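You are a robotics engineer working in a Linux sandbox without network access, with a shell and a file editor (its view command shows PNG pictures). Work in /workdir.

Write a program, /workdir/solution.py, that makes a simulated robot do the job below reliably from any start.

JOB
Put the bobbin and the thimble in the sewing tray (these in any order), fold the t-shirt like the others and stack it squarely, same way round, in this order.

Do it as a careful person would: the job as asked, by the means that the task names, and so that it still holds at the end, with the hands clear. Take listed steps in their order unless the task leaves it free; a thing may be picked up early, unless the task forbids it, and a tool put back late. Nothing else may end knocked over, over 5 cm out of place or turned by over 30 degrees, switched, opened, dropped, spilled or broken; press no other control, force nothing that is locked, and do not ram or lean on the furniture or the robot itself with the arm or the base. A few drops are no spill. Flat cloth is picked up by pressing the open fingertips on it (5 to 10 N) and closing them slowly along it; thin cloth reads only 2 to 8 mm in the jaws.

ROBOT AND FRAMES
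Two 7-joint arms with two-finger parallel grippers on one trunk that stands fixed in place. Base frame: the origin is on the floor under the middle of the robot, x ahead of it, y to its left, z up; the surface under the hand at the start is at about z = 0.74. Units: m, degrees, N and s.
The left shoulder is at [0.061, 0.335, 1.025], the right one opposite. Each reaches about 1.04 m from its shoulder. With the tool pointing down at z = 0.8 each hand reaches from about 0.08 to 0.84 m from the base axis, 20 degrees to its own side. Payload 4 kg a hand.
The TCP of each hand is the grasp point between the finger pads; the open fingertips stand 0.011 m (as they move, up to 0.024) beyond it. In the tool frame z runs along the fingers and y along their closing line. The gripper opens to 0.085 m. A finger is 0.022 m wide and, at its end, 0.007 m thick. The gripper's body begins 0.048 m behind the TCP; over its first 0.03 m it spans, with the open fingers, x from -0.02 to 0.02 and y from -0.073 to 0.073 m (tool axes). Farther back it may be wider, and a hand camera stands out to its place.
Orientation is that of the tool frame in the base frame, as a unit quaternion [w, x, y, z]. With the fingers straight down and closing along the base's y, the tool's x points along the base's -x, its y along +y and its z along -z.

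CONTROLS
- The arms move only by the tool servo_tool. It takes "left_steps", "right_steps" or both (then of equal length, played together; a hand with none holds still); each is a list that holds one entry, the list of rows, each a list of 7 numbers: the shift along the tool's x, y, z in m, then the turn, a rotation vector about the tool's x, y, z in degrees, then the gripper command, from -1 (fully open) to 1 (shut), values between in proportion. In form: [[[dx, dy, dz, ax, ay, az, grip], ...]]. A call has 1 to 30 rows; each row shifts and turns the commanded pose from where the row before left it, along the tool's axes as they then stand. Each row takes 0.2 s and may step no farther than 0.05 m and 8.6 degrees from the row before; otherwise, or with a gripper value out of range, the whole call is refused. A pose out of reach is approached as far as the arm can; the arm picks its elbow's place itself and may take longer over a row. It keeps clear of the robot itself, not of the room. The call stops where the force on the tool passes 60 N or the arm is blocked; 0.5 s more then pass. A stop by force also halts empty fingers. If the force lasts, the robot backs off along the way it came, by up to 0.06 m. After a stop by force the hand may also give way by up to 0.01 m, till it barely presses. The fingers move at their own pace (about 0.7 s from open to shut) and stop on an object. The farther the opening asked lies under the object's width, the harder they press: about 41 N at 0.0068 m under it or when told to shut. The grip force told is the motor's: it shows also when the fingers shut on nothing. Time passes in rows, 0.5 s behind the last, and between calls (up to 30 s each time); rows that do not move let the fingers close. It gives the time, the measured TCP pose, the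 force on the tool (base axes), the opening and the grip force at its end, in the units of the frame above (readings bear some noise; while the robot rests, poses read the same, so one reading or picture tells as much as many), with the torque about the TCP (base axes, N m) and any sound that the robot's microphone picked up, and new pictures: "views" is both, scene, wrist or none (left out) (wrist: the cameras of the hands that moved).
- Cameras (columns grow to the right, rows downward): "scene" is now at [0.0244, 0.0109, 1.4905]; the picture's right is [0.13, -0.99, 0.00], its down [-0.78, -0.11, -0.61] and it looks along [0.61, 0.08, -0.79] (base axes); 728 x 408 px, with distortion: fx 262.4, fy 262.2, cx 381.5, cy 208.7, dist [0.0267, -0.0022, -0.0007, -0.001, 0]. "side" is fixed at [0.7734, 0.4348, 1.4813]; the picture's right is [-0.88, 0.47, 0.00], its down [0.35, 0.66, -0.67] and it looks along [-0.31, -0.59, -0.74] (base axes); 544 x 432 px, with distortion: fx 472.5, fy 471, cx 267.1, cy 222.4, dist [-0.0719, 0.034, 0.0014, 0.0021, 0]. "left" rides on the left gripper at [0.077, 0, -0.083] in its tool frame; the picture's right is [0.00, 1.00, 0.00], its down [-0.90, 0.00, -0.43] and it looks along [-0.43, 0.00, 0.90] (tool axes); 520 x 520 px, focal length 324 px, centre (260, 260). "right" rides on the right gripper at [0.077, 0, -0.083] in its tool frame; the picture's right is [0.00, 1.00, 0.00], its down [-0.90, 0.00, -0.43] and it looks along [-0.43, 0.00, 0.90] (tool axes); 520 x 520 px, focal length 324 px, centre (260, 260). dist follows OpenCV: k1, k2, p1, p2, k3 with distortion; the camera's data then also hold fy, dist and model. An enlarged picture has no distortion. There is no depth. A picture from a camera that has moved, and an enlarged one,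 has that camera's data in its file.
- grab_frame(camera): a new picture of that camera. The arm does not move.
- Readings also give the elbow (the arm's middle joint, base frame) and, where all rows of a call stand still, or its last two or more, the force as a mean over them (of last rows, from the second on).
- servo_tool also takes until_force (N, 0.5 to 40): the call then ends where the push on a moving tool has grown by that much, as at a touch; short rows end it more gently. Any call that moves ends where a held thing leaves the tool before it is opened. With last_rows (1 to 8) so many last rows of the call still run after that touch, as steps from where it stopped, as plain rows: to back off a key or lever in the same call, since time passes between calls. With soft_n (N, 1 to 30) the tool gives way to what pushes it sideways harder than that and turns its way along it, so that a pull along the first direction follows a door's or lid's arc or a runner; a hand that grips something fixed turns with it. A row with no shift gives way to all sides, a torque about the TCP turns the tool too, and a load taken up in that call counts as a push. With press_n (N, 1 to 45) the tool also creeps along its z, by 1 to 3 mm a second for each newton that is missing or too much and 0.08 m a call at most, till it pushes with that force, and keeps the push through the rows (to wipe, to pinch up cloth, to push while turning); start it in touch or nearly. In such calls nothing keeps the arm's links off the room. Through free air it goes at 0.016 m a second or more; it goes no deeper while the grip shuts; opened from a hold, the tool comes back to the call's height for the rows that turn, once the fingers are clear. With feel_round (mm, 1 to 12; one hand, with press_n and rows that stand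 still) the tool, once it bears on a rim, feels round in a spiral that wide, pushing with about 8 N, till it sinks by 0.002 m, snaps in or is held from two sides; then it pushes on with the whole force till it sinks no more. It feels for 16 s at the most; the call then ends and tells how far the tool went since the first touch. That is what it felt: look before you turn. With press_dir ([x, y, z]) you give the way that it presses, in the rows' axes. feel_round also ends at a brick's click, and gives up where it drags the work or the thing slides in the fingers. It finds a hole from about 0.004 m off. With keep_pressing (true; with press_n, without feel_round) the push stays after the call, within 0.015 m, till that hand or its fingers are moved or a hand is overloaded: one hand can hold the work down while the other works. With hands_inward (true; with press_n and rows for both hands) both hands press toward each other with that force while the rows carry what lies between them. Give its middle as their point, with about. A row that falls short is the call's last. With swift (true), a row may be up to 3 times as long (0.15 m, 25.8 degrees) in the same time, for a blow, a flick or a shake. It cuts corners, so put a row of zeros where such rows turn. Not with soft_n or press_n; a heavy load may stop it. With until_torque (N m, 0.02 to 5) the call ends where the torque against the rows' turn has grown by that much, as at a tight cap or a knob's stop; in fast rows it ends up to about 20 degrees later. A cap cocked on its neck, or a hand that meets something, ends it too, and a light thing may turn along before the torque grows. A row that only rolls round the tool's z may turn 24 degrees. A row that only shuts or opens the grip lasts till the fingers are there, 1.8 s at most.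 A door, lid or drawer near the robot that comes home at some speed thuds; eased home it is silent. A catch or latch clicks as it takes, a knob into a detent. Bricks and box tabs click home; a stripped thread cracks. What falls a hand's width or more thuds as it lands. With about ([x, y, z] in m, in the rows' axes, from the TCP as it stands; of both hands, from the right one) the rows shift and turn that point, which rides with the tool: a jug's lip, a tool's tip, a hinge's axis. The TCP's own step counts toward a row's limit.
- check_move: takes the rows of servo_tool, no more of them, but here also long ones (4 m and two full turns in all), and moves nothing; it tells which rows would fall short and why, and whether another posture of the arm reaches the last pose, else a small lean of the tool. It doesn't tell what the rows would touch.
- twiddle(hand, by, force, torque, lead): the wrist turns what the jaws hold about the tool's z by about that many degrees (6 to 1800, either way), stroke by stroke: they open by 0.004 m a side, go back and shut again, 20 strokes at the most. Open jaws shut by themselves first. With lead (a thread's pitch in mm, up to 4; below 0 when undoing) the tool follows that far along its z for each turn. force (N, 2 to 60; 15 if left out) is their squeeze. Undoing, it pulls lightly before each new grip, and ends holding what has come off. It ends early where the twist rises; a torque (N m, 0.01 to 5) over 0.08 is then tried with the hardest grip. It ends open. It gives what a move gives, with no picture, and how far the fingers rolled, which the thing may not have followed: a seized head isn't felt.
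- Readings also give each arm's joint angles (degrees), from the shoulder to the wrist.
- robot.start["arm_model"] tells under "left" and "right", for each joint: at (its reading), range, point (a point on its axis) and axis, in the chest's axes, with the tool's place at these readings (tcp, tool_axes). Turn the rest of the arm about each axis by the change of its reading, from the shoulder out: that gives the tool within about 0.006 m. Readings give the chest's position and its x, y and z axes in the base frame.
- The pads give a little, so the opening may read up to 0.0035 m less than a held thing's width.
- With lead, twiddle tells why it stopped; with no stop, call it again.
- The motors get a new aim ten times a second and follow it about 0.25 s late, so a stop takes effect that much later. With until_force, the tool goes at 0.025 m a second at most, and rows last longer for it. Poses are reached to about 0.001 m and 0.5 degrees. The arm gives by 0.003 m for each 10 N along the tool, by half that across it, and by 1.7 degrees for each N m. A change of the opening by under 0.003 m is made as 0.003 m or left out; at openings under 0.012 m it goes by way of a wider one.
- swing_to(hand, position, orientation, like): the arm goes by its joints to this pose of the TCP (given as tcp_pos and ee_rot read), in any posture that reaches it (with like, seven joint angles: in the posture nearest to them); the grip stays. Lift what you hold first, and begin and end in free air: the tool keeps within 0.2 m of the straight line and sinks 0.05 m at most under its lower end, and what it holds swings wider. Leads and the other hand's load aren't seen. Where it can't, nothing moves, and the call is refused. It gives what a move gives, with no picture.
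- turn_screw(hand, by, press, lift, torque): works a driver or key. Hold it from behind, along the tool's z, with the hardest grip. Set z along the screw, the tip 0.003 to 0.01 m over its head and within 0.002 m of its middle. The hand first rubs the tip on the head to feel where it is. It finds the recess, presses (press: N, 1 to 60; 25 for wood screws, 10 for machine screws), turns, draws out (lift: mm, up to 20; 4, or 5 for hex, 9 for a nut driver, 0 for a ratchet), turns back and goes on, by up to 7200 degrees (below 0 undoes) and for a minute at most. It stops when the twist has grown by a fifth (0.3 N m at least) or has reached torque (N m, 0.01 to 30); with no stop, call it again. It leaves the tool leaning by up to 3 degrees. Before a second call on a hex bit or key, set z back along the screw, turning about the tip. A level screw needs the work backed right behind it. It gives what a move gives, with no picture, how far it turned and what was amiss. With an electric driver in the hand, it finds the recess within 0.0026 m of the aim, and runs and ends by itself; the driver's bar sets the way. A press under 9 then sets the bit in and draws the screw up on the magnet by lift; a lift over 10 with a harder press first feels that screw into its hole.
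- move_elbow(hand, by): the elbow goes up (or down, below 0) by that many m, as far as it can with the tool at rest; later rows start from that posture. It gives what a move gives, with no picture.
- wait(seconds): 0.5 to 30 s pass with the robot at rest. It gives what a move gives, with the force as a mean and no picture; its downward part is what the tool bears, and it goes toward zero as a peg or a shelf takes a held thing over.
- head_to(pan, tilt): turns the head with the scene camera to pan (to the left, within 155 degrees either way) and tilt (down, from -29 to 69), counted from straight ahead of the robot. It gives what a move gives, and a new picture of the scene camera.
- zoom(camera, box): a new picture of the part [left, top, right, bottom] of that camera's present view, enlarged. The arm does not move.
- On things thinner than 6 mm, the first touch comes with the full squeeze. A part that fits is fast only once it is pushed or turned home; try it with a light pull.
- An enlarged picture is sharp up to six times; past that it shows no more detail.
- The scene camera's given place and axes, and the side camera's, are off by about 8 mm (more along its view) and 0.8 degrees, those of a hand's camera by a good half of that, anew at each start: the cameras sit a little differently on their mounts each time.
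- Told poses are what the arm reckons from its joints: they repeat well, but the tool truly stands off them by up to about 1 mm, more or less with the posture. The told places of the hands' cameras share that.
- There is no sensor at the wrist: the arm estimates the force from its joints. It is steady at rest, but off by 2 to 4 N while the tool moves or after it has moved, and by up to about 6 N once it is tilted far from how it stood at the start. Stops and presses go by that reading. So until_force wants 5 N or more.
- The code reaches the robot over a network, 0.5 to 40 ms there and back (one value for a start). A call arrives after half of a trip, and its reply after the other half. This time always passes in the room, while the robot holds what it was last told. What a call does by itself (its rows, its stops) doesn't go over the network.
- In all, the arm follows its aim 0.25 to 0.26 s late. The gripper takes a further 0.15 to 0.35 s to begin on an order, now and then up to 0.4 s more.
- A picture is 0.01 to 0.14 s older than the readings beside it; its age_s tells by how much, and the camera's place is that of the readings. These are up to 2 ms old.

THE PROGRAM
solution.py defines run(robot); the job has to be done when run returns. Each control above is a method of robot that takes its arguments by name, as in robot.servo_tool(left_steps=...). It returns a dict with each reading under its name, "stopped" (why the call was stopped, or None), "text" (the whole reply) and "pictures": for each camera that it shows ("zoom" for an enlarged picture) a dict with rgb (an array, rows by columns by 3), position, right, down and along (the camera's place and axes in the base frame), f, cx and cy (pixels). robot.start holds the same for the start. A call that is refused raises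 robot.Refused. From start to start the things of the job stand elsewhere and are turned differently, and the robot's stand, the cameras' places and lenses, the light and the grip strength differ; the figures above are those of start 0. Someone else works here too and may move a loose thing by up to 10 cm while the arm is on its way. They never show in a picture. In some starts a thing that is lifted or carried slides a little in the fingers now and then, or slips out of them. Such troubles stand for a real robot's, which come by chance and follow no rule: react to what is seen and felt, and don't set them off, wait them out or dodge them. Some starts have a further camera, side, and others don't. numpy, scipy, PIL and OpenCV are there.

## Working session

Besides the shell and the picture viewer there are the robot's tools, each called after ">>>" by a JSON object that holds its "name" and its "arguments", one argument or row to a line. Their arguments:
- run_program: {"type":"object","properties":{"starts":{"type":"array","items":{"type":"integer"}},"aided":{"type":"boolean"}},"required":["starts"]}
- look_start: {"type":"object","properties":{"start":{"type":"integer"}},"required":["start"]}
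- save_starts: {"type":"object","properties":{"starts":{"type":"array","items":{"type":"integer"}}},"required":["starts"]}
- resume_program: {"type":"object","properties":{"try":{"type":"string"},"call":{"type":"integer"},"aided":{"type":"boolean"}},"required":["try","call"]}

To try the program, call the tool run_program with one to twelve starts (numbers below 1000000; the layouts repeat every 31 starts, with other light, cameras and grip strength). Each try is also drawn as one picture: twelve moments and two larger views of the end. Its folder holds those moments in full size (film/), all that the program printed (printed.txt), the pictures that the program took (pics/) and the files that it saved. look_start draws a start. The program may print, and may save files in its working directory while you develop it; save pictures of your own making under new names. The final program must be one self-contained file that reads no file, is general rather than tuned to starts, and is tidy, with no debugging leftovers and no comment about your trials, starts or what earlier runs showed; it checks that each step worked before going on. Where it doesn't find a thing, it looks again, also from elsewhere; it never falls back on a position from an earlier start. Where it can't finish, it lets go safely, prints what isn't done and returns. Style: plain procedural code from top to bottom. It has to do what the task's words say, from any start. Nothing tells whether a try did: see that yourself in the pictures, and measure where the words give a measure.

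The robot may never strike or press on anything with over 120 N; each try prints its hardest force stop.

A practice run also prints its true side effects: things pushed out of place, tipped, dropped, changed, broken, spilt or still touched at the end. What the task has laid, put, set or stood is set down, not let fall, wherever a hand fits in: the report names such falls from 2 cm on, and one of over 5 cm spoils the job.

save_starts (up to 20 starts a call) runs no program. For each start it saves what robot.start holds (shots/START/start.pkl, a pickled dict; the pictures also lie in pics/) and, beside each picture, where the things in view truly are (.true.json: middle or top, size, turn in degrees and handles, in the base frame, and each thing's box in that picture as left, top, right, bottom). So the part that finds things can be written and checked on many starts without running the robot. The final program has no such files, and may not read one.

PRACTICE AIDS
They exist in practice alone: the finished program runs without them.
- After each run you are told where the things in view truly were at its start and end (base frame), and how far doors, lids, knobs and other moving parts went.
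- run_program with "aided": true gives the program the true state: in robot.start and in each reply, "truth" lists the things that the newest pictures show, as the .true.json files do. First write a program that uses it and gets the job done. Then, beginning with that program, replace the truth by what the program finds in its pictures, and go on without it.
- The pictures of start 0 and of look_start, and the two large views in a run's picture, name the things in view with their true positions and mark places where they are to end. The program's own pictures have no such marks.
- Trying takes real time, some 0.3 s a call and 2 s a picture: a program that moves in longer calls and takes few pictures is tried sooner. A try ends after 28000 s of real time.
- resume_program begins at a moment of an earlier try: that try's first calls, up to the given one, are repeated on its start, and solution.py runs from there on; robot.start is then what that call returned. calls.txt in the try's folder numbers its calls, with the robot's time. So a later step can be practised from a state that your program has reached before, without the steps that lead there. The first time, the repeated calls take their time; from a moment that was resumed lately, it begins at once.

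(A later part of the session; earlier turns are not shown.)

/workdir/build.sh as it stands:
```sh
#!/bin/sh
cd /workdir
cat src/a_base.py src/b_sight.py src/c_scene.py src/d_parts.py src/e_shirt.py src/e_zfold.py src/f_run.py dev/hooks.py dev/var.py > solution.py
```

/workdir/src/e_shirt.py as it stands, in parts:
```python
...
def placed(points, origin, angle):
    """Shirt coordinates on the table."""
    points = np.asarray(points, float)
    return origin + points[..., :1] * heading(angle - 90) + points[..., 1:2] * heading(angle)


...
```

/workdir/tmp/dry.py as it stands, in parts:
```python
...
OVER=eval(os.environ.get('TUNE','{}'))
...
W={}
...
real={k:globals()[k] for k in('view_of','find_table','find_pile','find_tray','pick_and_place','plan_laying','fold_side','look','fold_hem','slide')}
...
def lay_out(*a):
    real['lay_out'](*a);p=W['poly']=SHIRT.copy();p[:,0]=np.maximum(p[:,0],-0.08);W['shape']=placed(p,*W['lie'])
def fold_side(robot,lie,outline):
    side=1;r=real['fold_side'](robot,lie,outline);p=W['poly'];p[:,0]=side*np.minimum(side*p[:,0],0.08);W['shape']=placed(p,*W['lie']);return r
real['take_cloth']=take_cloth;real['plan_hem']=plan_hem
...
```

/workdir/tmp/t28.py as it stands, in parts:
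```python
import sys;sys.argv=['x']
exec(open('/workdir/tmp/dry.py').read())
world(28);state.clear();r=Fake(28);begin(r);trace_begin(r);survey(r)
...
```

```bash
cd /workdir && cat src/e_shirt.py
```

```text
# ---------------------------------------------------------------- seeing the shirt

# The flat shirt's outline in shirt coordinates: across from its middle line, and up from its hem.
HALF_SHIRT = np.array([(0.117, 0), (0.121, 0.1), (0.128, 0.188), (0.165, 0.18), (0.206, 0.238), (0.12, 0.295), (0.046, 0.326), (0.018, 0.315)])
SHIRT = np.vstack([HALF_SHIRT, HALF_SHIRT[::-1] * [-1, 1]])
HEM_CORNER, SLEEVE_TIP = HALF_SHIRT[0], HALF_SHIRT[4]
SHIRT_MIDDLE = np.array([0, 0.16])

# A "lie" tells how the shirt lies: where the middle of its hem is, and the direction of its collar.


def placed(points, origin, angle):
    """Shirt coordinates on the table."""
    points = np.asarray(points, float)
    return origin + points[..., :1] * heading(angle - 90) + points[..., 1:2] * heading(angle)


def unplaced(points, origin, angle):
    return (points - origin) @ np.array([heading(angle - 90), heading(angle)]).T


def along_edges(polygon, gap=0.003):
    ends = np.roll(polygon, -1, 0)
    return np.vstack([between(a, b, max(int(norm(b - a) / gap), 1)) for a, b in zip(polygon, ends)])


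def shirt_outline(views, near, level):
    """The outline of the largest piece of cloth near that place, anticlockwise in steps of 1 mm, or None."""
    grid = grid_round(near, 0.33, 0.001)
    cloth = agreed(views, "cloth", at_height(grid, level)) > 0.5 if views else np.zeros(grid.shape[:2], bool)
    cloth &= on_table(grid, 0.05) > 0
    hidden = np.ones_like(cloth)
    for view in views:
        gaps = [box_gap(behind(view, grid, level, height), state["pile"]) for height in (0.005, PILE_HEIGHT)]
        hidden &= (np.minimum(*gaps) < 0.006) | np.isnan(sample(view, "cloth", at_height(grid, level)))
    cloth = cv2.morphologyEx((cloth & ~hidden).astype(np.uint8), cv2.MORPH_OPEN, np.ones((5, 5)))
    outlines = [o for o in cv2.findContours(cloth, cv2.RETR_EXTERNAL, cv2.CHAIN_APPROX_NONE)[0] if cv2.contourArea(o) > 5000]
    if not outlines:
        return None
    columns, rows = max(outlines, key=cv2.contourArea)[:, 0].T
    points = ndimage.gaussian_filter1d(grid[rows, columns], 1.2, axis=0, mode="wrap")
    if cv2.contourArea(points.astype(np.float32), oriented=True) < 0:
        points = points[::-1]
    run = np.r_[0, np.cumsum(norm(np.diff(points, axis=0)))]
    return np.stack([np.interp(np.arange(0, run[-1], 0.001), run, values) for values in points.T], -1)


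def find_heap(views):
    """Where the unfolded shirt lies, or else where to look for it."""
    outline = shirt_outline(views, state["middle"], 0.003)
    return state["middle"] if outline is None else outline.mean(0)


def see_shirt(robot, near, angle, distance, level):
    """Looks at the shirt from both sides of that direction, and from elsewhere if need be. Gives outline and views."""
    for wider in (0.0, 0.1, 0.2):
        views = []
        for side in (-1, 1):
            way = side * heading(angle + 450 * wider)
            views += look(robot, near + (0.03 + wider) * way, distance, angle, -12 * way)
        outline = shirt_outline(views, near, level)
        if outline is not None:
            return outline, views
    raise GiveUp("the shirt is not to be seen")


def fit_shape(shape, outline, lie=None):
    """Lays the shape's points on the outline, from the given lie or else from all round. Gives the lie and how far
    each point is from the outline."""
    tree, fits = cKDTree(outline), []
    starts = [lie] if lie else [(outline.mean(0) - placed(shape.mean(0), 0, a), a) for a in np.arange(0.0, 360.0, 30.0)]
    for origin, angle in starts:
        for _ in range(40):
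            points = placed(shape, origin, angle)
            misses, nearest = tree.query(points)
            weights = 1 / (1 + (misses / (2 * np.median(misses) + 0.001)) ** 2)
            a, b = np.average(points, 0, weights), np.average(outline[nearest], 0, weights)
            p, q = points - a, outline[nearest] - b
            change = np.degrees(np.arctan2(weights @ (p[:, 0] * q[:, 1] - p[:, 1] * q[:, 0]), weights @ (p * q).sum(1)))
            origin, angle = placed(origin - a, b, change + 90), angle + change
        fits.append((misses.mean() + cKDTree(points).query(outline[::3])[0].mean(), (origin, wrap(angle)), misses))
    return min(fits, key=lambda fit: fit[0])[1:]


def corners_of(outline, span=18):
    """The outline's outward corners, sharpest first: how far it turns there, its tip and its two edges' directions."""
    back, ahead = np.roll(outline, span, 0) - outline, np.roll(outline, -span, 0) - outline
    turns = wrap(bearing(ahead) - bearing(-back))
    peaks = np.nonzero((turns == ndimage.maximum_filter1d(turns, 2 * span, mode="wrap")) & (turns > 35))[0]
    corners = []
    for i in peaks[np.argsort(-turns[peaks])]:
        edges = [bearing(outline[(i + way * (span + 4)) % len(outline)] - outline[(i + way * 4) % len(outline)]) for way in (-1, 1)]
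        corners.append((turns[i], outline[i], edges))
    return corners


# A "bite" is a place to pinch an edge: the middle between the open fingers, the direction out of the cloth, and the
# opening. The outer finger comes down just beside the cloth.

def bite_at(outline, point, outward, width, deeper=0.0):
    local = unplaced(outline, point, outward)
    near = (abs(local[:, 0]) < 0.005) & (abs(local[:, 1]) < 0.035)
    edge = local[near, 1][np.argsort(abs(local[near, 1]))[:10]].mean() if near.any() else 0.0
    return point + (edge + 0.003 - deeper - width / 2) * heading(outward), outward, width


def corner_bites(outline, corner, width, inset, deeper=0.0):
    """The bites on the two edges of a corner."""
    _, tip, edges = corner
    return [bite_at(outline, tip + inset * heading(edge), edge + way, width, deeper) for edge, way in zip(edges, (90, -90))]


def crowding(bite):
    """A cost for a bite whose outer finger comes down close to the tray or the pile."""
    place, outward, width = bite
    finger = place + (width / 2 + 0.012) * heading(outward) + np.outer([-0.012, 0.012], heading(outward + 90))
    return 1500 * max(0.015 - min(box_gap(finger, state[name]).min() for name in ("tray", "pile")), 0)


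def seen_closer(views, outline, corner):
    """The outline and the corner as the camera nearest to that corner shows them."""
    view = min(views, key=lambda view: norm(view["position"][:2] - corner[1]))
    own = shirt_outline([view], outline.mean(0), 0.003)
    same = [other for other in corners_of(own) if norm(other[1] - corner[1]) < 0.012] if own is not None else []
    return (own, same[0]) if same else (outline, corner)


# ---------------------------------------------------------------- holding cloth

HOLDING = 0.00135            # the least opening of fingers that have cloth between them

# For each hand, and the shirt's near side (-1) or far side (1): how far from the middle line the hand folds it, and
# how far the hand goes toward the collar meanwhile to keep the side taut.
CREASES = {("left", -1): (0.1, 0.0), ("right", -1): (0.06, 0.0), ("left", 1): (0.095, 0.009), ("right", 1): (0.062, -0.009)}


def pinch(robot, hand, where, bite, force=7):
    """Presses the open fingers on the cloth and shuts them; after a miss, again a little farther in."""
    _, outward, width = bite
    for attempt in range(3):
        if attempt:
            width, where = width + 0.005, where - np.r_[T("redeep", 0.005) * heading(outward), 0, 0, 0, 0]
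            hold_still(robot, {hand: width})
            glide(robot, {hand: [raised(here(hand), 0.015), raised(where, 0.015), where]}, 0.02)
        hold_still(robot, {hand: width}, 2, press_n=force + 2 * attempt)
        shot(robot, hand)  #D
        hold_still(robot, {hand: 0}, press_n=force + 2 * attempt)
        shot(robot, hand)  #D
        glide(robot, {hand: [raised(here(hand), 0.006)]})
        trace("pinch", hand, here(hand), opening(hand), state["now"][hand + "_grip_force"])  #D
        if opening(hand) >= HOLDING:
            return True
    return False


def taking_keys(bite, first, away, height):
    """The four keys by which one of two hands comes to its bite: the first hand pinches at key 1, the second at
    key 3, and each keeps off in the direction away meanwhile."""
    place, outward, _ = bite
    yaw, aside = outward + 90, place + 0.05 * away
    if first:
        return [key(place, 0.11, yaw, LOOSE), key(place, height, yaw, PINCH),
                key(place, height + 0.006, yaw, LOOSE), key(place, height + 0.006, yaw, LOOSE)]
    return [key(aside, 0.14, yaw, FREE), key(aside, 0.12, yaw, FREE), key(place, 0.06, yaw, LOOSE), key(place, height, yaw, PINCH)]


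def take_cloth(robot, route, bites, burrowing=()):
    """Sets out on a route that begins with the taking keys, and pinches. A burrowing hand comes in low from beside
    its bite, under what overhangs it. Gives the route's spots, or None after a miss."""
    spots = set_out(robot, route)
    hold_still(robot, {hand: bites[hand][route[3][hand]][2] for hand in spots})
    for hand, (first, last) in zip(spots, ((1, 2), (2, 4))):
        where = spots[hand][last - 1]
        lean = norm(where[4:])
        where[:3] += np.r_[0.007 * where[4:] / max(lean, 15), 0.011 * np.sin(np.radians(lean))]
        bite = bites[hand][route[3][hand]]
        where[4:6] -= T("tilt", 4) * (hand in burrowing) * heading(bite[1])
        beside = np.r_[0.014 * (hand in burrowing) * heading(bite[1]), 0, 0, 0, 0]
        coming = np.array([raised(beside, 0.03), raised(beside, T("bh", 0.008)), raised(0 * beside, T("bh", 0.008))])
        legs = {h: np.insert(way, -1, way[-1] + coming * (h == hand), 0) for h, way in stretch_of(spots, first, last).items()}
        if glide(robot, legs) or here(hand)[2] > where[2] + 0.02 or not pinch(robot, hand, where, bite):
            let_go(robot, spots)
            return None
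    return spots


def carry(robot, goals, step=0.03):
    """Moves hands that hold cloth; tells whether all still do at the end."""
    stopped = glide(robot, goals, step)
    trace("carry", stopped, [opening(hand) for hand in goals])  #D
    return not stopped and all(opening(hand) > HOLDING / 2 for hand in goals)


def let_go(robot, hands, onward=None, width=0.02):
    """Opens the fingers a little and leaves by the given spots, or else straight up."""
    hold_still(robot, {hand: width for hand in hands})
    glide(robot, onward or {hand: [raised(here(hand), max(TABLE_Z + 0.1 - here(hand)[2], 0.02))] for hand in hands}, 0.025)
    hold_still(robot, {hand: 0.06 for hand in hands})


def leaving_keys(last, comb=None, rise=0.01):
    """Back along the fingers or else low along the level vector comb, to lay the pinched edge down; then up."""
    back = drawn_back(last, 0.025) if comb is None else raised(last, rise) + np.r_[comb, np.zeros(7)]
    return [back, np.r_[back[:2], back[2] + 0.11, back[3:6], FREE]]


def folding_keys(hand, start, lie, side, yaw, lean, twist=0):
    """The keys that carry the sleeve (left hand) or the hem's corner (right hand) from its place in the flat shirt
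    over onto the back, and leave it there. The hand may twist on the way, as the edge that it holds does."""
    heights = {"left": (0.06, 0.072, 0.048, 0.028), "right": (0.03, 0.04, 0.03, 0.016)}[hand]
    crease, stretch = T("creases", CREASES)[hand, side]
    across, up = unplaced(start, *lie)
    end, outward = placed((2 * side * crease - across, up + stretch), *lie), side * heading(lie[1] - 90)
    keys = [key(start + (end - start) * share, height, yaw + twist * share, give, part * lean * outward) for height, (share, part, give) in
            zip(heights, ((0.25, 0.15, STEADY), (0.5, 0.45, STEADY), (0.8, 0.85, STEADY), (1, 1, FIRM)))]
    return keys + leaving_keys(keys[-1], -0.025 * outward if (hand, side) == ("right", 1) else None, 0.0)


# ---------------------------------------------------------------- laying the shirt out

GRIPS = np.array([(-0.194, 0.239), (-0.106, 0.011)])      # where a sleeve and the hem below it are held
OVERSHOOT = np.array([(0.024, 0), (0.01, 0)])             # how much farther off than these the shirt comes to lie
HANG = 0.395                 # height of the hands from which the shirt just reaches the table


def free_room(points, overhang=0.0):
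    """How far the points lie inside the free part of the table."""
    return np.minimum.reduce([on_table(points, overhang), on_table(points, None) - 0.04, clutter_gap(points),
                              box_gap(points, state["tray"]), box_gap(points, state["pile"])])


def choose_lies():
    """Lies that have room for the shirt within good reach, the best first. The near sleeve needs no table under it."""
    angle = state["table"][0]
    centres = grid_round(state["middle"], 0.45, 0.007).reshape(-1, 2)
    centres = centres[(on_table(centres) > 0.09) & (free_room(centres) > 0.09)]
    rim, fits = np.maximum(along_edges(SHIRT, 0.015), [-0.125, 0]) - SHIRT_MIDDLE, []
    rim = np.vstack([rim, 0.6 * rim[::4]])
    for a in angle + np.arange(45.0, 136.0, 5.0):
        points = placed(rim, centres[:, None], a)
        room = free_room(points, np.maximum(-rim[:, 0] - 0.085, 0)).min(1)
        dragged = free_room(points[:, rim[:, 0] > 0] + 0.25 * rim[rim[:, 0] > 0, :1] * heading(a - 80)).min(1)
        start = placed(GRIPS - SHIRT_MIDDLE, centres[:, None], a) + (HANG + 0.04) * heading(a - 80)
        swept = np.minimum(on_table(start, None) - 0.04, clutter_gap(start) - 0.05).min(1)
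        far = [norm(placed(point - SHIRT_MIDDLE, centres, a) - shoulder(hand)) for hand, point in zip(HANDS, (SLEEVE_TIP, HEM_CORNER))]
        hem = norm(placed((0.06, 0) - SHIRT_MIDDLE, centres, a) - shoulder("left"))
        near = norm(placed(GRIPS - SHIRT_MIDDLE, centres[:, None], a)).min(1)
        cost = 100 * np.maximum(0.012 - room, 0) + 20 * np.maximum(0.03 - room, 0) + 400 * np.maximum(-room, 0)
        cost -= 60 * np.minimum(swept, 0) + 60 * np.minimum(dragged, 0)
        cost += sum((np.maximum(reach - 0.68, 0) / 0.12) ** 2 for reach in far + [hem])
        cost += 60 * np.maximum(0.035 - free_room(placed(HEM_CORNER + (0.015, 0.01) - SHIRT_MIDDLE, centres, a)), 0)
        cost += (np.maximum(T("near", 0.32) - near, 0) / 0.05) ** 2 + ((a - angle - 90) / 30) ** 2
        best = cost.argmin()
        fits.append((cost[best], centres[best] - SHIRT_MIDDLE[1] * heading(a), a))
    return [fit[1:] for fit in sorted(fits, key=lambda fit: fit[0])[:5]]


def plan_laying(bites, lie):
    """A way that takes the shirt by a sleeve and the hem below it, lets it hang out, lays it down toward the robot
    and folds the side that it holds onto the back."""
    places = np.array([bites[hand][0][0] for hand in HANDS])
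    line, middle = bearing(places[0] - places[1]), places.mean(0)
    ends = placed(GRIPS - OVERSHOOT, *lie)
    halfway = heading(line + wrap(bearing(ends[0] - ends[1]) - line) / 2)
    far = heading(lie[1] - 80)
    lower = ends @ far - (ends @ far).min()
    drag, options = T("drag", 0.04), {}
    for i, (hand, side, outward, hanging_twist, folding_twist) in enumerate((("left", 1, 33, 57, 45), ("right", -1, 90, 0, 0))):
        keys = taking_keys(bites[hand][0], i == 0, side * heading(line), 0.004)
        yaw, top, turned = keys[0][3], HANG - lower[i], wrap(lie[1] + outward - bites[hand][0][1]) + hanging_twist
        keys += [key(middle + side * 0.47 * norm(ends[0] - ends[1]) * halfway - 0.04 * far, 0.19, yaw + turned / 2, LOOSE),
                 key(middle + ends[i] - ends.mean(0), top + 0.03, yaw + turned, FREE),
                 key(ends[i] + (top + drag) * far, top + 0.02, yaw + turned, FREE),
                 key(ends[i] + (top + drag * 0.6) * far, top, yaw + turned, FREE)]
        for height in (0.2, 0.11, 0.035):
            hanging = max(height - lower[i], 0)
            ahead = hanging * (1 if height > 0.05 else 0.5) + drag * 0.6 * height / HANG
            keys.append(key(ends[i] + ahead * far, 0.01 + hanging, yaw + turned, LOOSE if height > 0.05 else STEADY))
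        options[hand] = [(0, keys + folding_keys(hand, placed(GRIPS[i], *lie), lie, -1, yaw + turned, 45, folding_twist))]
    return plan(options)


def lay_out(robot, route, bites):
    spots = take_cloth(robot, route, bites, ["left"])
    if spots is None:
        return
    if carry(robot, stretch_of(spots, 4, 7), 0.04):
        note(robot.wait(seconds=3.5))
        if T("lose", 0):  #D
            carry(robot, stretch_of(spots, 7, 11), 0.026); hold_still(robot, {h: 0.02 for h in T("lose", 0)})  #D
            if len(T("lose", 0)) == 1: glide(robot, stretch_of(spots, 11, 15), 0.02); return let_go(robot, HANDS, stretch_of(spots, 15))  #D
            return let_go(robot, HANDS)  #D
        if carry(robot, stretch_of(spots, 7, 11), 0.026) and carry(robot, stretch_of(spots, 11, 15), 0.02):
            return let_go(robot, HANDS, stretch_of(spots, 15))
    glide(robot, stretch_of(spots, 10, 11), 0.03)
    let_go(robot, HANDS)


def spread_shirt(robot):
    """Gets the shirt to lie flat on its front with its near side folded in. Gives its lie and outline."""
    lies = choose_lies()
    near, rim = state["heap"], along_edges(SHIRT)
    rim = rim[rim[:, 0] > -0.055]
    for _ in range(4):
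        outline, views = see_shirt(robot, near, state["table"][0] + 90, 0.3, 0.003)
        corners = corners_of(outline)
        pairs = [(a, b) for a, b in itertools.permutations(corners[:5], 2)
                 if (a[1] - b[1]) @ heading(state["table"][0] + 90) > 0 and norm(a[1] - b[1]) > 0.12]
        if not pairs:
            raise GiveUp("the shirt shows no corners to take it by")
        pair = max(pairs, key=lambda pair: pair[0][0] + pair[1][0] - 300 * (pair[0][1] + pair[1][1]) @ heading(state["table"][0]))
        trace_top("heap", views, outline, [c[1] for c in pair], [c[0] for c in corners])  #D
        bites = {hand: corner_bites(*seen_closer(views, outline, corner), *sizes)[:1]
                 for hand, corner, sizes in zip(HANDS, pair, ((0.023, 0.011, 0.001), (0.028, 0.013, 0.0)))}
        for lie in lies:
            route = plan_laying(bites, lie)
            trace_route("lay", route)  #D
            if route[0] < UNSAFE:
                break
        lay_out(robot, route, bites)
        outline, views = see_shirt(robot, placed(SHIRT_MIDDLE + (0.05, 0), *lie), lie[1], 0.4, 0.004)
        lie, misses = fit_shape(rim, outline, lie)
        trace_top("side-1", views, outline, placed(rim, *lie), (lie, misses.mean(), misses.max(), widths_of(outline, lie, np.arange(0.02, 0.3, 0.045)).T))  #D
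        if T("stop", 0) == 2: raise GiveUp("stop")  #D
        if misses.mean() < 0.012:
            return lie, outline
        near = outline.mean(0)
    raise GiveUp("the shirt would not lie flat")
```

```bash
cd /workdir && cat src/e_zfold.py src/f_run.py
```

```text
# ---------------------------------------------------------------- folding

SCOOP_LEAN = 55.0            # how far the hand leans to slide a finger under the folded shirt


def fold_side(robot, lie, outline, side, hands):
    """Folds the near (-1) or far (1) side of the shirt onto its back: the left hand the sleeve, the right one the hem."""
    corners, bites, starts = corners_of(outline), {}, {}
    # Where each corner can be taken: the direction of an edge, how far along it, the direction out of it, and a cost.
    edges = {"left": ((144, 0.013, -125, 0), (57, 0.013, -33, 8)),
             "right": ((0, 0.013, -90, 0), (0, 0.033, -90, 6), (90, 0.013, 180, 15))}
    for hand in hands:
        flat = placed((SLEEVE_TIP if hand == "left" else HEM_CORNER) * (side, 1), *lie)
        tip = min(corners, key=lambda c: norm(c[1] - flat) - 0.0002 * c[0])[1]
        if norm(tip - flat) > 0.06 or on_table(tip) < 0.005:
            return
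        bites[hand] = [bite_at(outline, tip + inset * heading(lie[1] + side * along), lie[1] + side * outward, 0.028)
                       for along, inset, outward, _ in edges[hand]]
        starts[hand] = [bite[0] + flat - tip for bite in bites[hand]]
    for lean in (45, 25):
        options = {hand: [] for hand in hands}
        for hand in hands:
            for bite, start, (*_, cost) in zip(bites[hand], starts[hand], edges[hand]):
                keys = taking_keys(bite, hand == hands[0], -heading(lie[1]), 0.004)
                yaw = keys[0][3]
                keys += [key(start, 0.016, yaw, STEADY)] + folding_keys(hand, start, lie, side, yaw, lean)
                options[hand].append((cost + crowding(bite), keys))
        route = plan(options)
        trace_route("side", route, bites)  #D
        if route[0] < UNSAFE:
            break
    spots = take_cloth(robot, route, bites)
    if spots is not None:
        done = carry(robot, stretch_of(spots, 4, 9), 0.02)
        let_go(robot, hands, stretch_of(spots, 9) if done else None)


def widths_of(outline, lie, rows):
    """Where the cloth ends on either side, at these distances up from the hem."""
    local = unplaced(outline, *lie)
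    bands = [local[abs(local[:, 1] - row) < 0.005, 0] for row in rows]
    return np.array([(band.min(), band.max()) if len(band) else (0.0, 0.0) for band in bands])


def squared_up(outline, lie):
    """The lie that runs up the middle of a folded piece from its lower end, and the piece's length."""
    ups = unplaced(outline, *lie)[:, 1]
    rows = np.arange(ups.min() + 0.03, ups.max() - 0.035, 0.005)
    widths = widths_of(outline, lie, rows)
    slope, offset = np.polyfit(rows, widths.mean(1), 1)
    lie = placed((offset, 0), *lie), lie[1] - np.degrees(slope)
    local = unplaced(outline, *lie)
    ends = local[abs(abs(local[:, 0]) - 0.04) < 0.018, 1]
    low, high = np.median(ends[ends < rows.mean()]), np.percentile(ends[ends > rows.mean()], 75)
    state["width"] = np.diff(widths).mean()  #D
    return (placed((0, low), *lie), lie[1]), high - low


def fold_sides(robot, lie, outline):
    """Folds in each sleeve and each corner of the hem that is still out, to make a strip. Gives its outline."""
    for side in (-1, 1):
        for tries_left in (3, 2, 1, 0):
            widths = abs(widths_of(outline, lie, (0.02, 0.065, 0.2, 0.245))[:, (side + 1) // 2])
            hands = ["left"] * int(widths[2:].max() > 0.122) + ["right"] * int(widths[:2].mean() > 0.1)
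            trace("sides", side, widths, hands)  #D
            if not hands:
                break
            if not tries_left:
                raise GiveUp("the shirt's side would not fold")
            fold_side(robot, lie, outline, side, hands)
            outline, _ = see_shirt(robot, placed(SHIRT_MIDDLE, *lie), lie[1], 0.4, 0.006)
            trace_top("side1", _, outline, [lie[0]], (lie, widths_of(outline, lie, np.arange(0.02, 0.3, 0.045)).T))  #D
    return outline


def plan_slide(lie, goal, length):
    """A way that presses open fingertips on the folded shirt and slides it to the goal; a strip takes both hands."""
    low, turned = 0.008 + tip_beyond_tcp(0.08) - TIP, wrap(goal[1] - lie[1])
    start, end = placed((0, length / 2), *lie), placed((0, length / 2), *goal)

    def options(along):
        stops = [(start + (end - start) * share + along * heading(lie[1] + turned * share), turned * share) for share in np.linspace(0, 1, 4)]
        steps = [(*stops[0], 0.13, LOOSE)] + [(*stop, 0.0, (20, 22, 2.5)) for stop in stops] + [(*stops[-1], 0.12, LOOSE)]
        return [(abs(more) / 20, [key(place, low + up, lie[1] + more + angle, give) for place, angle, up, give in steps])
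                for more in (0, 45, -45, 90)]

    if length > 0.25:
        return plan({"left": options(0.085), "right": options(-0.085)})
    return min((plan({hand: options(0.0)}) for hand in HANDS), key=lambda route: route[0])


def slide(robot, route):
    spots = set_out(robot, route)
    hold_still(robot, {hand: 0.08 for hand in spots})
    glide(robot, {hand: [raised(way[1], 0.035)] for hand, way in spots.items()})
    for hand, way in spots.items():
        glide(robot, {hand: [raised(way[1], -0.012)]}, 0.005, until_force=6)
        rise = 0.011 * np.sin(np.radians(norm(way[1:5, 4:])))
        way[1:5, 2] = here(hand)[2] + rise - rise[0]
    glide(robot, stretch_of(spots, 2, 5), 0.012, press_n=6)
    trace("slid", [here(hand) - way[4] for hand, way in spots.items()])  #D
    glide(robot, {hand: [raised(here(hand), 0.04), way[5]] for hand, way in spots.items()})


def scooping_lack(folds, angle):
    """By how much the right arm lacks room to come in low at each of these places, heading that way."""
    ends = np.array([spot(fold, 0.03, angle - 270, SCOOP_LEAN * heading(angle)) for fold in folds])
    first, joints = easy_pose("right", ends[len(ends) // 2])
    figures = margins("right", joints, between(np.broadcast_to(first, ends.shape), ends, 5))[0][:, -1]
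    return np.maximum(1.5 - figures, 0).sum(1)


def better_lies(lie, length, outline):
    """Lies to which the strip or the folded shirt can be slid and where the hands have room to go on, the best first."""
    start = placed((0, length / 2), *lie)
    grid = grid_round(start, 0.27, 0.015).reshape(-1, 2)
    grid = grid[free_room(grid) > 0.08]
    rim, fits = unplaced(outline[::15], start, lie[1]), []
    clear = min(free_room(outline).min() - 0.004, 0.005)
    for angle in state["table"][0] + np.arange(30, 145, 8.0):
        turned = wrap(angle - lie[1])
        rooms = [free_room(placed(rim, (start + (grid - start) * share)[:, None], lie[1] + turned * share)).min(1)
                 for share in (0.25, 0.5, 0.75, 1)]
        brushing = np.maximum(clear - np.min(rooms, 0), 0)
        good = (brushing < 0.01) & (rooms[-1] > 0.01)
        if not good.any():
            continue
        centres = grid[good]
        ends = centres - length / 2 * heading(angle)
        cost = 2 * scooping_lack(ends + (length - 0.17) * heading(angle), angle)
        if length > 0.25:
            cost = np.minimum(cost, 3)
            for hand, side in zip(HANDS, (-1, 1)):
                corner = placed((side * 0.06, 0), ends, angle)
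                cost += 60 * np.maximum(norm(corner - shoulder(hand)) - 0.7, 0)
                cost += 400 * np.maximum(0.025 - free_room(corner - 0.01 * heading(angle)), 0)
        cost += norm(centres - start) / 0.1 + abs(turned) / 40 + 1000 * brushing[good]
        fits.append((cost.min(), ends[cost.argmin()], angle))
    return [fit[1:] for fit in sorted(fits, key=lambda fit: fit[0])[:4]]


def see_folded(robot, lie, length):
    """Looks at the strip or the folded shirt. Gives its lie, from its lower end to its collar, its length and outline."""
    distance, level = (0.4, 0.006) if length > 0.25 else (0.33, 0.013)
    outline, _ = see_shirt(robot, placed((0, length / 2), *lie), lie[1], distance, level)
    views = _  #D
    lie, length = squared_up(outline, lie)
    trace_top("strip" if length > 0.25 else "bundle", views, outline, [lie[0]], lie, length, state["width"])  #D
    return lie, length, outline


def make_room(robot, planner, fair, lie, length, outline):
    """Plans the next step, and first slides the shirt to a better place if the step's cost here is more than fair.
    Gives the plan and the shirt's lie."""
    work = planner(lie, length, outline)
    for limit in (fair, UNSAFE):
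        if work[0][0] < limit:
            break
        trace_route("first", work[0])  #D
        best = work[0][0] - 3, None, None
        for goal in better_lies(lie, length, outline):
            cost = planner(goal, length, placed(unplaced(outline, *lie), *goal))[0][0]
            route = plan_slide(lie, goal, length) if cost < best[0] else None
            trace("goal", cost, goal, route and route[0])  #D
            if route and route[0] < UNSAFE and cost + route[0] / 10 < best[0]:
                best = cost + route[0] / 10, goal, route
            if best[0] < fair:
                break
        _, goal, route = best
        if not route:
            break
        trace_route("slide", route)  #D
        slide(robot, route)
        lie, length, outline = see_folded(robot, goal, length)
        work = planner(lie, length, outline)
    return work, lie


def plan_hem(lie, length, outline):
    """A way that takes the hem with both hands and lays it below the collar. Also gives the bites."""
    up = heading(lie[1])
    options, bites = {}, {}
    for hand, side, spread in zip(HANDS, (-1, 1), (0.004, 0.012)):
        edge = abs(widths_of(outline, lie, [0.02])[0, (side + 1) // 2])
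        bites[hand] = [bite_at(outline, placed((side * across, along), *lie), lie[1] + 180 + side * turned, T("w2", 0.03))
                       for across, along, turned in ((edge - T("hin", 0.018), 0, 0), (edge - 0.012, 0.004, 40))]
        options[hand] = []
        for cost, bite in zip(T("hemcost", (0, 5)), bites[hand]):
            keys = taking_keys(bite, hand == "left", side * heading(lie[1] - 90), 0.008)
            across, along = unplaced(bite[0], *lie)
            across += side * spread
            start, end = placed((across, along), *lie), placed((across, length - T("short", 0.02) - along), *lie)
            yaw, lean = keys[0][3], -35 * up
            keys += [key(start + (end - start) * share, height, yaw, STEADY, part * lean)
                     for share, height, part in T("arc", ((0.12, 0.09, 0), (0.5, 0.14, 0.3), (0.86, 0.095, 0.8), (1, 0.026, 1)))]
            options[hand].append((cost + crowding(bite), keys + leaving_keys(keys[-1], 0.02 * up)))
    return plan(options), bites


def fold_hem(robot, lie, outline):
    """Folds the strip's lower half up over its upper half. Gives the lie, length and outline of the folded shirt."""
    lie, length = squared_up(outline, lie)
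    for _ in range(3):
        (route, bites), lie = make_room(robot, plan_hem, 12, lie, length, outline)
        trace_route("hem", route, bites)  #D
        corners_now("strip", lie)  #D
        spots = take_cloth(robot, route, bites)
        if spots is not None:
            done = carry(robot, stretch_of(spots, 4, 8), 0.025)
            let_go(robot, HANDS, stretch_of(spots, 8) if done else None)
            lie, length = (placed((0, length - 0.17), *lie), lie[1]), 0.17
        lie, length, outline = see_folded(robot, lie, length)
        if length < 0.21:
            return lie, length, outline
    raise GiveUp("the shirt's hem would not fold")


# ---------------------------------------------------------------- stacking

def plan_stacking(lie, length, _outline):
    """A way that slides one finger under the fold, lifts the shirt by it and lays it, turned over, on the pile."""
    centre, angle, size = state["pile"]
    under, aside = 0.015, T("aside", 0.004)          # how far the finger goes under the fold, and how far beside its middle
    lie, centre = (placed((aside, 0), *lie), lie[1]), placed((-aside, 0), centre, angle)
    up, forward = heading(lie[1]), heading(angle)
    yaw, turned = lie[1] + 90, wrap(angle - lie[1] - 178)
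    held = under + 0.011
    hang = length - held + 0.015
    ahead, above = 0.025 * np.cos(np.radians(SCOOP_LEAN)), 0.027 * np.sin(np.radians(SCOOP_LEAN)) - 0.001
    keys = [key(lie[0] + (along + ahead) * up, height + above, yaw, give, part * SCOOP_LEAN * up)
            for along, height, give, part in ((-0.012, 0.08, FIRM, 0.8), (-0.012, 0.006, (1, 2, 2), 1), (under, 0, (1, 2, 2), 1))]
    over = lie[0] + (length - 0.03) * up
    land, end, low = size[0] / 2 + T("land", 0.025), held - length / 2 + T("end", 0.015), T("low3", 0.02)
    keys += [key(lie[0] + (held + 0.025) * up, 0.085, yaw, LOOSE, SCOOP_LEAN / 2 * up), key(over, hang + 0.015, yaw, LOOSE)]
    keys += [key(over + (centre + land * forward - over) * share, hang + 0.075, yaw + turned * share, FREE) for share in (0.2, 0.6)]
    lay = [(land, hang + 0.03, 0), (land - 0.005, hang - 0.005, 0.1)]
    if T("page", 0):  #D
        tip = T("page", 0); over = lie[0] + length * up  #D
        keys[3:] = [key(lie[0] + (held + 0.04) * up, 0.07, yaw, LOOSE, SCOOP_LEAN / 4 * up), key(lie[0] + (length - 0.015) * up, 0.12, yaw, LOOSE, -tip * up)]  #D
        keys += [key(over, hang + 0.05, yaw, LOOSE, -tip * up), key(over + (centre + land * forward - over) * 0.6, hang + 0.075, yaw + turned * 0.6, FREE, -tip * heading(lie[1] + turned * 0.6))]  #D
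        lay = [(land, hang + 0.03, 0.33), (land - 0.005, hang - 0.005, 0.33)]  #D
    lay += [(land + (end - land) * np.sin(a), low + (hang - 0.005 - low) * np.cos(a) ** 1.2, a / 1.57) for a in np.radians([30, 60, 90])]
    routes = []
    for lean in T("lean3", (45, 28, 10)):
        laying = [key(centre + along * forward, PILE_HEIGHT + height, yaw + turned, (3, 5, 20), part * lean * forward)
                  for along, height, part in lay]
        routes.append(plan({"right": [((45 - lean) / 10, keys + laying + leaving_keys(laying[-1], -(under + 0.01) * forward))]}))
        if routes[-1][0] < 8:
            break
    return min(routes, key=lambda route: route[0]), None


def scoop(robot, hand, way):
    """Feels for the table, slides the lower finger under the fold and shuts the hand. Tells whether it holds the
    shirt; if not, it has backed out."""
    state["grip"][hand] = grip_for(0.04)
    if glide(robot, {hand: way[1:2]}, 0.02):
        let_go(robot, [hand], {hand: way[:1]}, 0.04)
        return False
    glide(robot, {hand: [raised(here(hand), -0.014)]}, 0.002, until_force=5)
    way[2, 2] = here(hand)[2] + 0.001
    glide(robot, {hand: way[2:3]}, 0.01)
    hold_still(robot, {hand: 0})
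    trace("scooped", opening(hand), way[2])  #D
    if opening(hand) > 0.003:
        return True
    let_go(robot, [hand], {hand: way[1::-1]}, 0.04)
    return False


def stack(robot, lie, length, outline):
    """Takes the folded shirt by its fold and lays it on the pile, front up."""
    for _ in range(3):
        (route, _), lie = make_room(robot, plan_stacking, 8, lie, length, outline)
        trace_route("stack", route)  #D
        corners_now("bundle", lie)  #D
        (hand, way), = set_out(robot, route).items()
        if scoop(robot, hand, way):
            break
        lie, length, outline = see_folded(robot, lie, length)
    else:
        raise GiveUp("the folded shirt could not be picked up")
    if not carry(robot, {hand: way[3:8]}, 0.03):
        raise GiveUp("the folded shirt was lost on its way to the pile")
    hold_still(robot, {hand: 0}, 3)
    DRY or cv2.imwrite("hang.jpg", robot.grab_frame(camera=hand)["pictures"][hand]["rgb"][..., ::-1])  #D
    corners_now("hang")  #D
    carry(robot, {hand: way[8:12]}, 0.02)
    let_go(robot, [hand], {hand: way[12:]}, 0.03)
    corners_now("laid", state["pile"][:2])  #D


def follow_pile(robot):
    """Looks whether the pile's top shirt still lies where it did, and notes its new place if not."""
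    before = centre, angle, size = state["pile"]
    see_again(robot, "pile")
    moved, turned = state["pile"][0] - centre, wrap(state["pile"][1] - angle, 90)
    trace("pile moved", moved, turned)  #D
    state["pile"] = (centre + moved, angle + turned, size) if norm(moved) > 0.008 or abs(turned) > 5 else before
    mark_obstacles()


def check_stack(robot):
    """Sees that the shirt lies squarely on the pile, front up."""
    centre, angle, size = state["pile"]
    views = [view for side in (-1, 1) for view in look(robot, centre, 0.34, None, 10 * side * heading(angle + 90))]
    trace_beyond(views)  #D
    top = find_pile(views, centre, 0.2, PILE_HEIGHT + 0.02) if views else None
    trace("check", top and (unplaced(top[0], centre, angle), wrap(top[1] - angle), top[2], size))  #D
    if not top or norm(top[0] - centre) > 0.025 or abs(wrap(top[1] - angle, 90)) > 15 or abs(top[2] - size).max() > 0.035:
        raise GiveUp("the shirt does not lie squarely on the pile")


def smooth(robot):
    """Pats the shirt on the pile flat with the open fingertips, from its middle to its fold."""
    centre, angle, _ = state["pile"]
    pats = [((0.0, 0.0), 0.08), ((0.0, -0.035), 0.03)]
    pats += [((across, along), 0.075) for along in (-0.035, -0.062) for across in (0.022, -0.022)]
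    keys = [key(placed(place, centre, angle), PILE_HEIGHT + up, angle, give) for place, _ in pats
            for up, give in ((0.047, FIRM), (0.002, PINCH), (0.047, FIRM))]
    keys = [raised(keys[0], 0.05)] + keys + [raised(keys[-1], 0.05)]
    route = min((plan({hand: [(0, keys)]}) for hand in HANDS[::-1]), key=lambda route: route[0])
    trace("pat", route[0], route[3])  #D
    if route[0] >= UNSAFE:
        return
    (hand, way), = set_out(robot, route).items()
    for (above, down, up), (_, width) in zip(way[1:-1].reshape(-1, 3, 6), pats):
        down[2] += tip_beyond_tcp(width) - TIP + 0.011 * np.sin(np.radians(norm(down[4:])))
        state["grip"][hand] = grip_for(width)
        glide(robot, {hand: [above, raised(down, 0.015)]}, 0.02)
        glide(robot, {hand: [raised(down, -0.004)]}, 0.005, until_force=9)
        glide(robot, {hand: [up]})
    glide(robot, {hand: way[-1:]})


# ---------------------------------------------------------------- the job

def stand_clear(robot):
    """Sets down what a hand still holds, and takes both hands to their rests."""
    for hand in HANDS:
        if state["grip"][hand] > 0.9:
            if opening(hand) > HOLDING:
                touch_down(robot, hand, raised(here(hand), TABLE_Z + 0.01 - here(hand)[2]), 0.01, 6)
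            let_go(robot, [hand], width=opening(hand) + 0.02)
    if "rest" in state:
        travel(robot, {})


def run(robot):
    begin(robot)
    trace_begin(robot)  #D
    to_do = ["put the bobbin and the thimble in the tray", "fold the t-shirt", "stack it squarely"]
    try:
        views = survey(robot)
        if T("stop", 0) == 1: return  #D
        state["heap"] = find_heap(views)
        if not T("noparts", 0):  #D
         put_parts_in_tray(robot, views)
        to_do.pop(0)
        lie, outline = spread_shirt(robot)
        outline = fold_sides(robot, lie, outline)
        if T("stop", 0) == 3: raise GiveUp("stop")  #D
        lie, length, outline = fold_hem(robot, lie, outline)
        to_do.pop(0)
        follow_pile(robot)
        stack(robot, lie, length, outline)
        smooth(robot)
        trace_end(robot)  #D
        check_stack(robot)
    except (GiveUp, robot.Refused) as reason:
        print("Stopped, as %s. Not done: %s." % (reason, "; ".join(to_do)))
        trace("GIVEUP", reason)  #D
    except Exception: trace(traceback.format_exc()); print("EXC")  #D
    try:
        stand_clear(robot)
    except (GiveUp, robot.Refused) as reason:
        print("The hands are not back at rest, as %s." % reason)
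```

```bash
cd /workdir && python3 - <<'E'
s=open('tmp/dry.py').read()
s=s.replace("""def fold_side(robot,lie,outline):
    side=1;r=real['fold_side'](robot,lie,outline);""","""def fold_side(robot,lie,outline,side,hands):
    r=real['fold_side'](robot,lie,outline,side,hands);""")
s=s.replace("p[:,0]=np.maximum(p[:,0],-0.08);W['shape']=placed(p,*W['lie'])\ndef fold_side","p[:,0]=np.maximum(p[:,0],-OVER.get('nearw',0.08));W['shape']=placed(p,*W['lie'])\ndef fold_side")
open('tmp/dry.py','w').write(s)
E
./build.sh; (time TUNE="{'page':15,'aside':-0.002,'tr':1}" python3 tmp/dry.py 4) 2>&1 | tail -30 | cut -c1-220; (TUNE="{'nearw':0.3,'tr':1}" python3 tmp/dry.py 5) 2>&1 | tail -40 | cut -c1-220; cat tmp/c.sh
```

```text
129 route slide 3.714 {'left': 2, 'right': 0} real 62 None
129     left (225,0,0) (225,0,0) (208,1,0) (190,4,1) (171,19,-3) (172,18,-9)
129     right (-90,-0,0) (-90,0,0) (-107,0,0) (-125,1,2) (-143,6,4) (-142,3,3)
145 slid ([ 0. -0.  0.  0. -0.  0.] [-0. -0. -0.  0.  0.  0.])
154 route hem 14.93 {'left': 0, 'right': 0} real 66 (218 218)
154     left (128,0,-1) (128,1,-1) (124,8,-2) (119,11,13) (127,4,5) (128,-1,-12) (128,1,-22) (128,3,-26) (128,5,-29) (130,6,-32)
154     right (-231,-0,2) (-231,-2,4) (-231,-7,11) (-232,-10,13) (-232,-15,20) (-232,0,11) (-233,16,3) (-232,22,1) (-232,26,-1) (-232,29,-1)
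162 pinch left [  0.554  -0.163   0.754 127.832   1.086  -1.379] 0.011 0.1
167 pinch right [   0.626   -0.255    0.757 -231.991  -10.372   13.072] 0.011 0.1
171 carry None (0.011 0.011)
187 pile moved [0. 0.] 0
187 route first 169.9 {'right': 0} real 70 None
187 worst (r.J6 -0.1@1 r.side 0.0@1)
187     right (-245,-9,87) (-232,28,41) (-232,27,35) (-232,15,12) (-233,20,7) (-234,26,9) (-163,9,-5) (-110,2,-1) (-110,3,-1) (-110,3,-1) (-110,6,-2) (-110,9,-4) (-110,9,-4) (-110,9,-4)
187 goal 6.142 ([ 0.751 -0.143] 78) 1.59
187 route slide 1.59 {'right': 0} real 76 None
187     right (-142,9,4) (-142,6,4) (-129,5,7) (-115,5,9) (-102,3,13) (-102,9,7)
195 slid ([-0. -0. -0. -0.  0.  0.])
201 route stack 6.142 {'right': 0} real 77 None
201     right (-192,9,43) (-192,11,54) (-192,11,54) (-192,3,15) (-193,20,-0) (-193,25,2) (-143,6,-6) (-110,13,-5) (-110,14,-6) (-110,13,-5) (-110,23,-9) (-110,17,-9) (-110,17,-8) (-109,28,-13)
208 scooped 0.011 [   0.755   -0.114    0.754 -192.      11.429   53.8  ]
215 carry None (0.011)
220 carry None (0.011)
223 pat 0 {'right': 0}
248 END real 78
253 check ([0. 0.] 0 [0.178 0.163] [0.178 0.163])

real	1m19.416s
user	1m24.676s
sys	0m0.670s
73 route lay 5.049 {'left': 0, 'right': 0} real 15 None
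73     left (7,0,0) (7,0,0) (7,-0,-0) (7,-1,-1) (34,0,-3) (64,8,-9) (64,25,-22) (63,22,-19) (61,3,-4) (60,0,-1) (60,0,0) (71,-6,3) (82,-17,8) (96,-28,13) (105,-27,8) (105,-24,6) (105,-19,3)
73     right (-120,0,-0) (-120,0,-0) (-120,0,-0) (-120,0,0) (-120,-0,0) (-120,-0,0) (-120,-0,-0) (-120,-0,-0) (-120,-1,-0) (-120,-2,-1) (-120,-8,-2) (-120,-8,3) (-120,-18,10) (-120,-33,19) (-120,-39,22) (-120,-39,22) (-1
81 pinch left [ 0.519 -0.103  0.75   7.06   0.589 -3.957] 0.011 0
85 pinch right [   0.519   -0.257    0.75  -120.235    0.002    0.006] 0.011 0
89 carry None (0.011 0.011)
94 carry None (0.011 0.011)
97 carry None (0.011 0.011)
107 sides -1 [0.118 0.12  0.182 0.203] (left right)
113 sides -1 [0.08 0.08 0.08 0.08] ()
113 sides 1 [0.118 0.12  0.182 0.203] (left right)
113 route side 13.59 {'left': 0, 'right': 0} real 25 (-65 -30)
113     left (205,11,-4) (200,18,5) (204,11,-1) (204,10,-2) (205,9,-3) (205,5,-4) (205,6,-12) (204,12,-21) (203,15,-12) (204,17,-10) (209,25,-13)
113     right (-120,1,1) (-119,2,3) (-119,6,6) (-120,1,2) (-120,5,-2) (-120,6,-5) (-120,7,-14) (-120,12,-27) (-118,17,-35) (-121,15,-31) (-117,17,-19)
121 pinch left [  0.639  -0.176   0.753 200.45   17.523   5.35 ] 0.011 0
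125 pinch right [   0.451   -0.326    0.751 -119.963    1.466    2.462] 0.011 0
129 carry None (0.011 0.011)
139 sides 1 [0.08 0.08 0.08 0.08] ()
139 route hem 6.233 {'left': 1, 'right': 0} real 31 (200 240)
139     left (110,-0,0) (110,-0,0) (108,2,2) (106,-0,0) (110,0,-2) (110,-4,-10) (110,-13,-23) (109,-14,-27) (110,-6,-35) (109,0,-34)
139     right (-210,-0,0) (-210,-1,-0) (-211,-2,-0) (-210,-2,1) (-210,-1,1) (-210,-6,-8) (-210,-14,-23) (-211,-15,-27) (-212,-6,-33) (-197,0,-35)
148 pinch left [  0.302  -0.245   0.754 109.913  -0.062   0.187] 0.011 0
152 pinch right [   0.41    -0.305    0.755 -210.05    -2.384    1.411] 0.011 0
156 carry None (0.011 0.011)
172 pile moved [0. 0.] 0
172 route first 27.97 {'right': 0} real 39 None
172 worst (r.J6 -1.0@3 r.side -5.6@1)
172     right (-236,13,39) (-210,24,49) (-210,25,49) (-199,18,31) (-179,38,26) (-147,47,24) (-121,26,28) (-85,14,1) (-85,37,2) (-85,32,2) (-85,20,1) (-85,17,1) (-85,17,1) (-84,29,3)
172 goal 4.715 ([ 0.515 -0.162] 110) 0
172 route slide 0 {'left': 0} real 41 None
172     left (60,0,0) (60,0,0) (77,0,0) (93,0,0) (110,0,0) (110,0,0)
183 slid ([-0.  0. -0. -0.  0. -0.])
191 route stack 4.715 {'right': 0} real 41 None
191     right (-160,-15,41) (-160,-19,52) (-160,-19,52) (-160,-10,26) (-160,-0,0) (-145,-0,-0) (-115,-0,-0) (-85,-0,-0) (-85,4,0) (-85,14,1) (-85,23,1) (-85,17,0) (-85,16,0) (-87,26,-0)
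198 scooped 0.011 [   0.508   -0.133    0.754 -160.     -18.813   51.683]
204 carry None (0.011)
208 carry None (0.011)
212 pat 0 {'right': 0}
237 END real 44
242 check ([0. 0.] 0 [0.178 0.163] [0.178 0.163])
for r in runs/$1_start*; do echo "== ${r##*start} $(awk '$2=="corn"{$1="";$2="";printf "%s",$0} $2=="END"{printf " top %s",$4} $2=="beyond"{printf " b%s:%.0f",$3,$4*1000} $2=="route"&&($3=="hem"||$3=="slide"){printf " [%s %.0f]",$3,$4} $2=="STOP"||$2=="GIVEUP"||/Error/{printf " <%s>", substr($0,1,60)}' $r/log.txt)"; done
```

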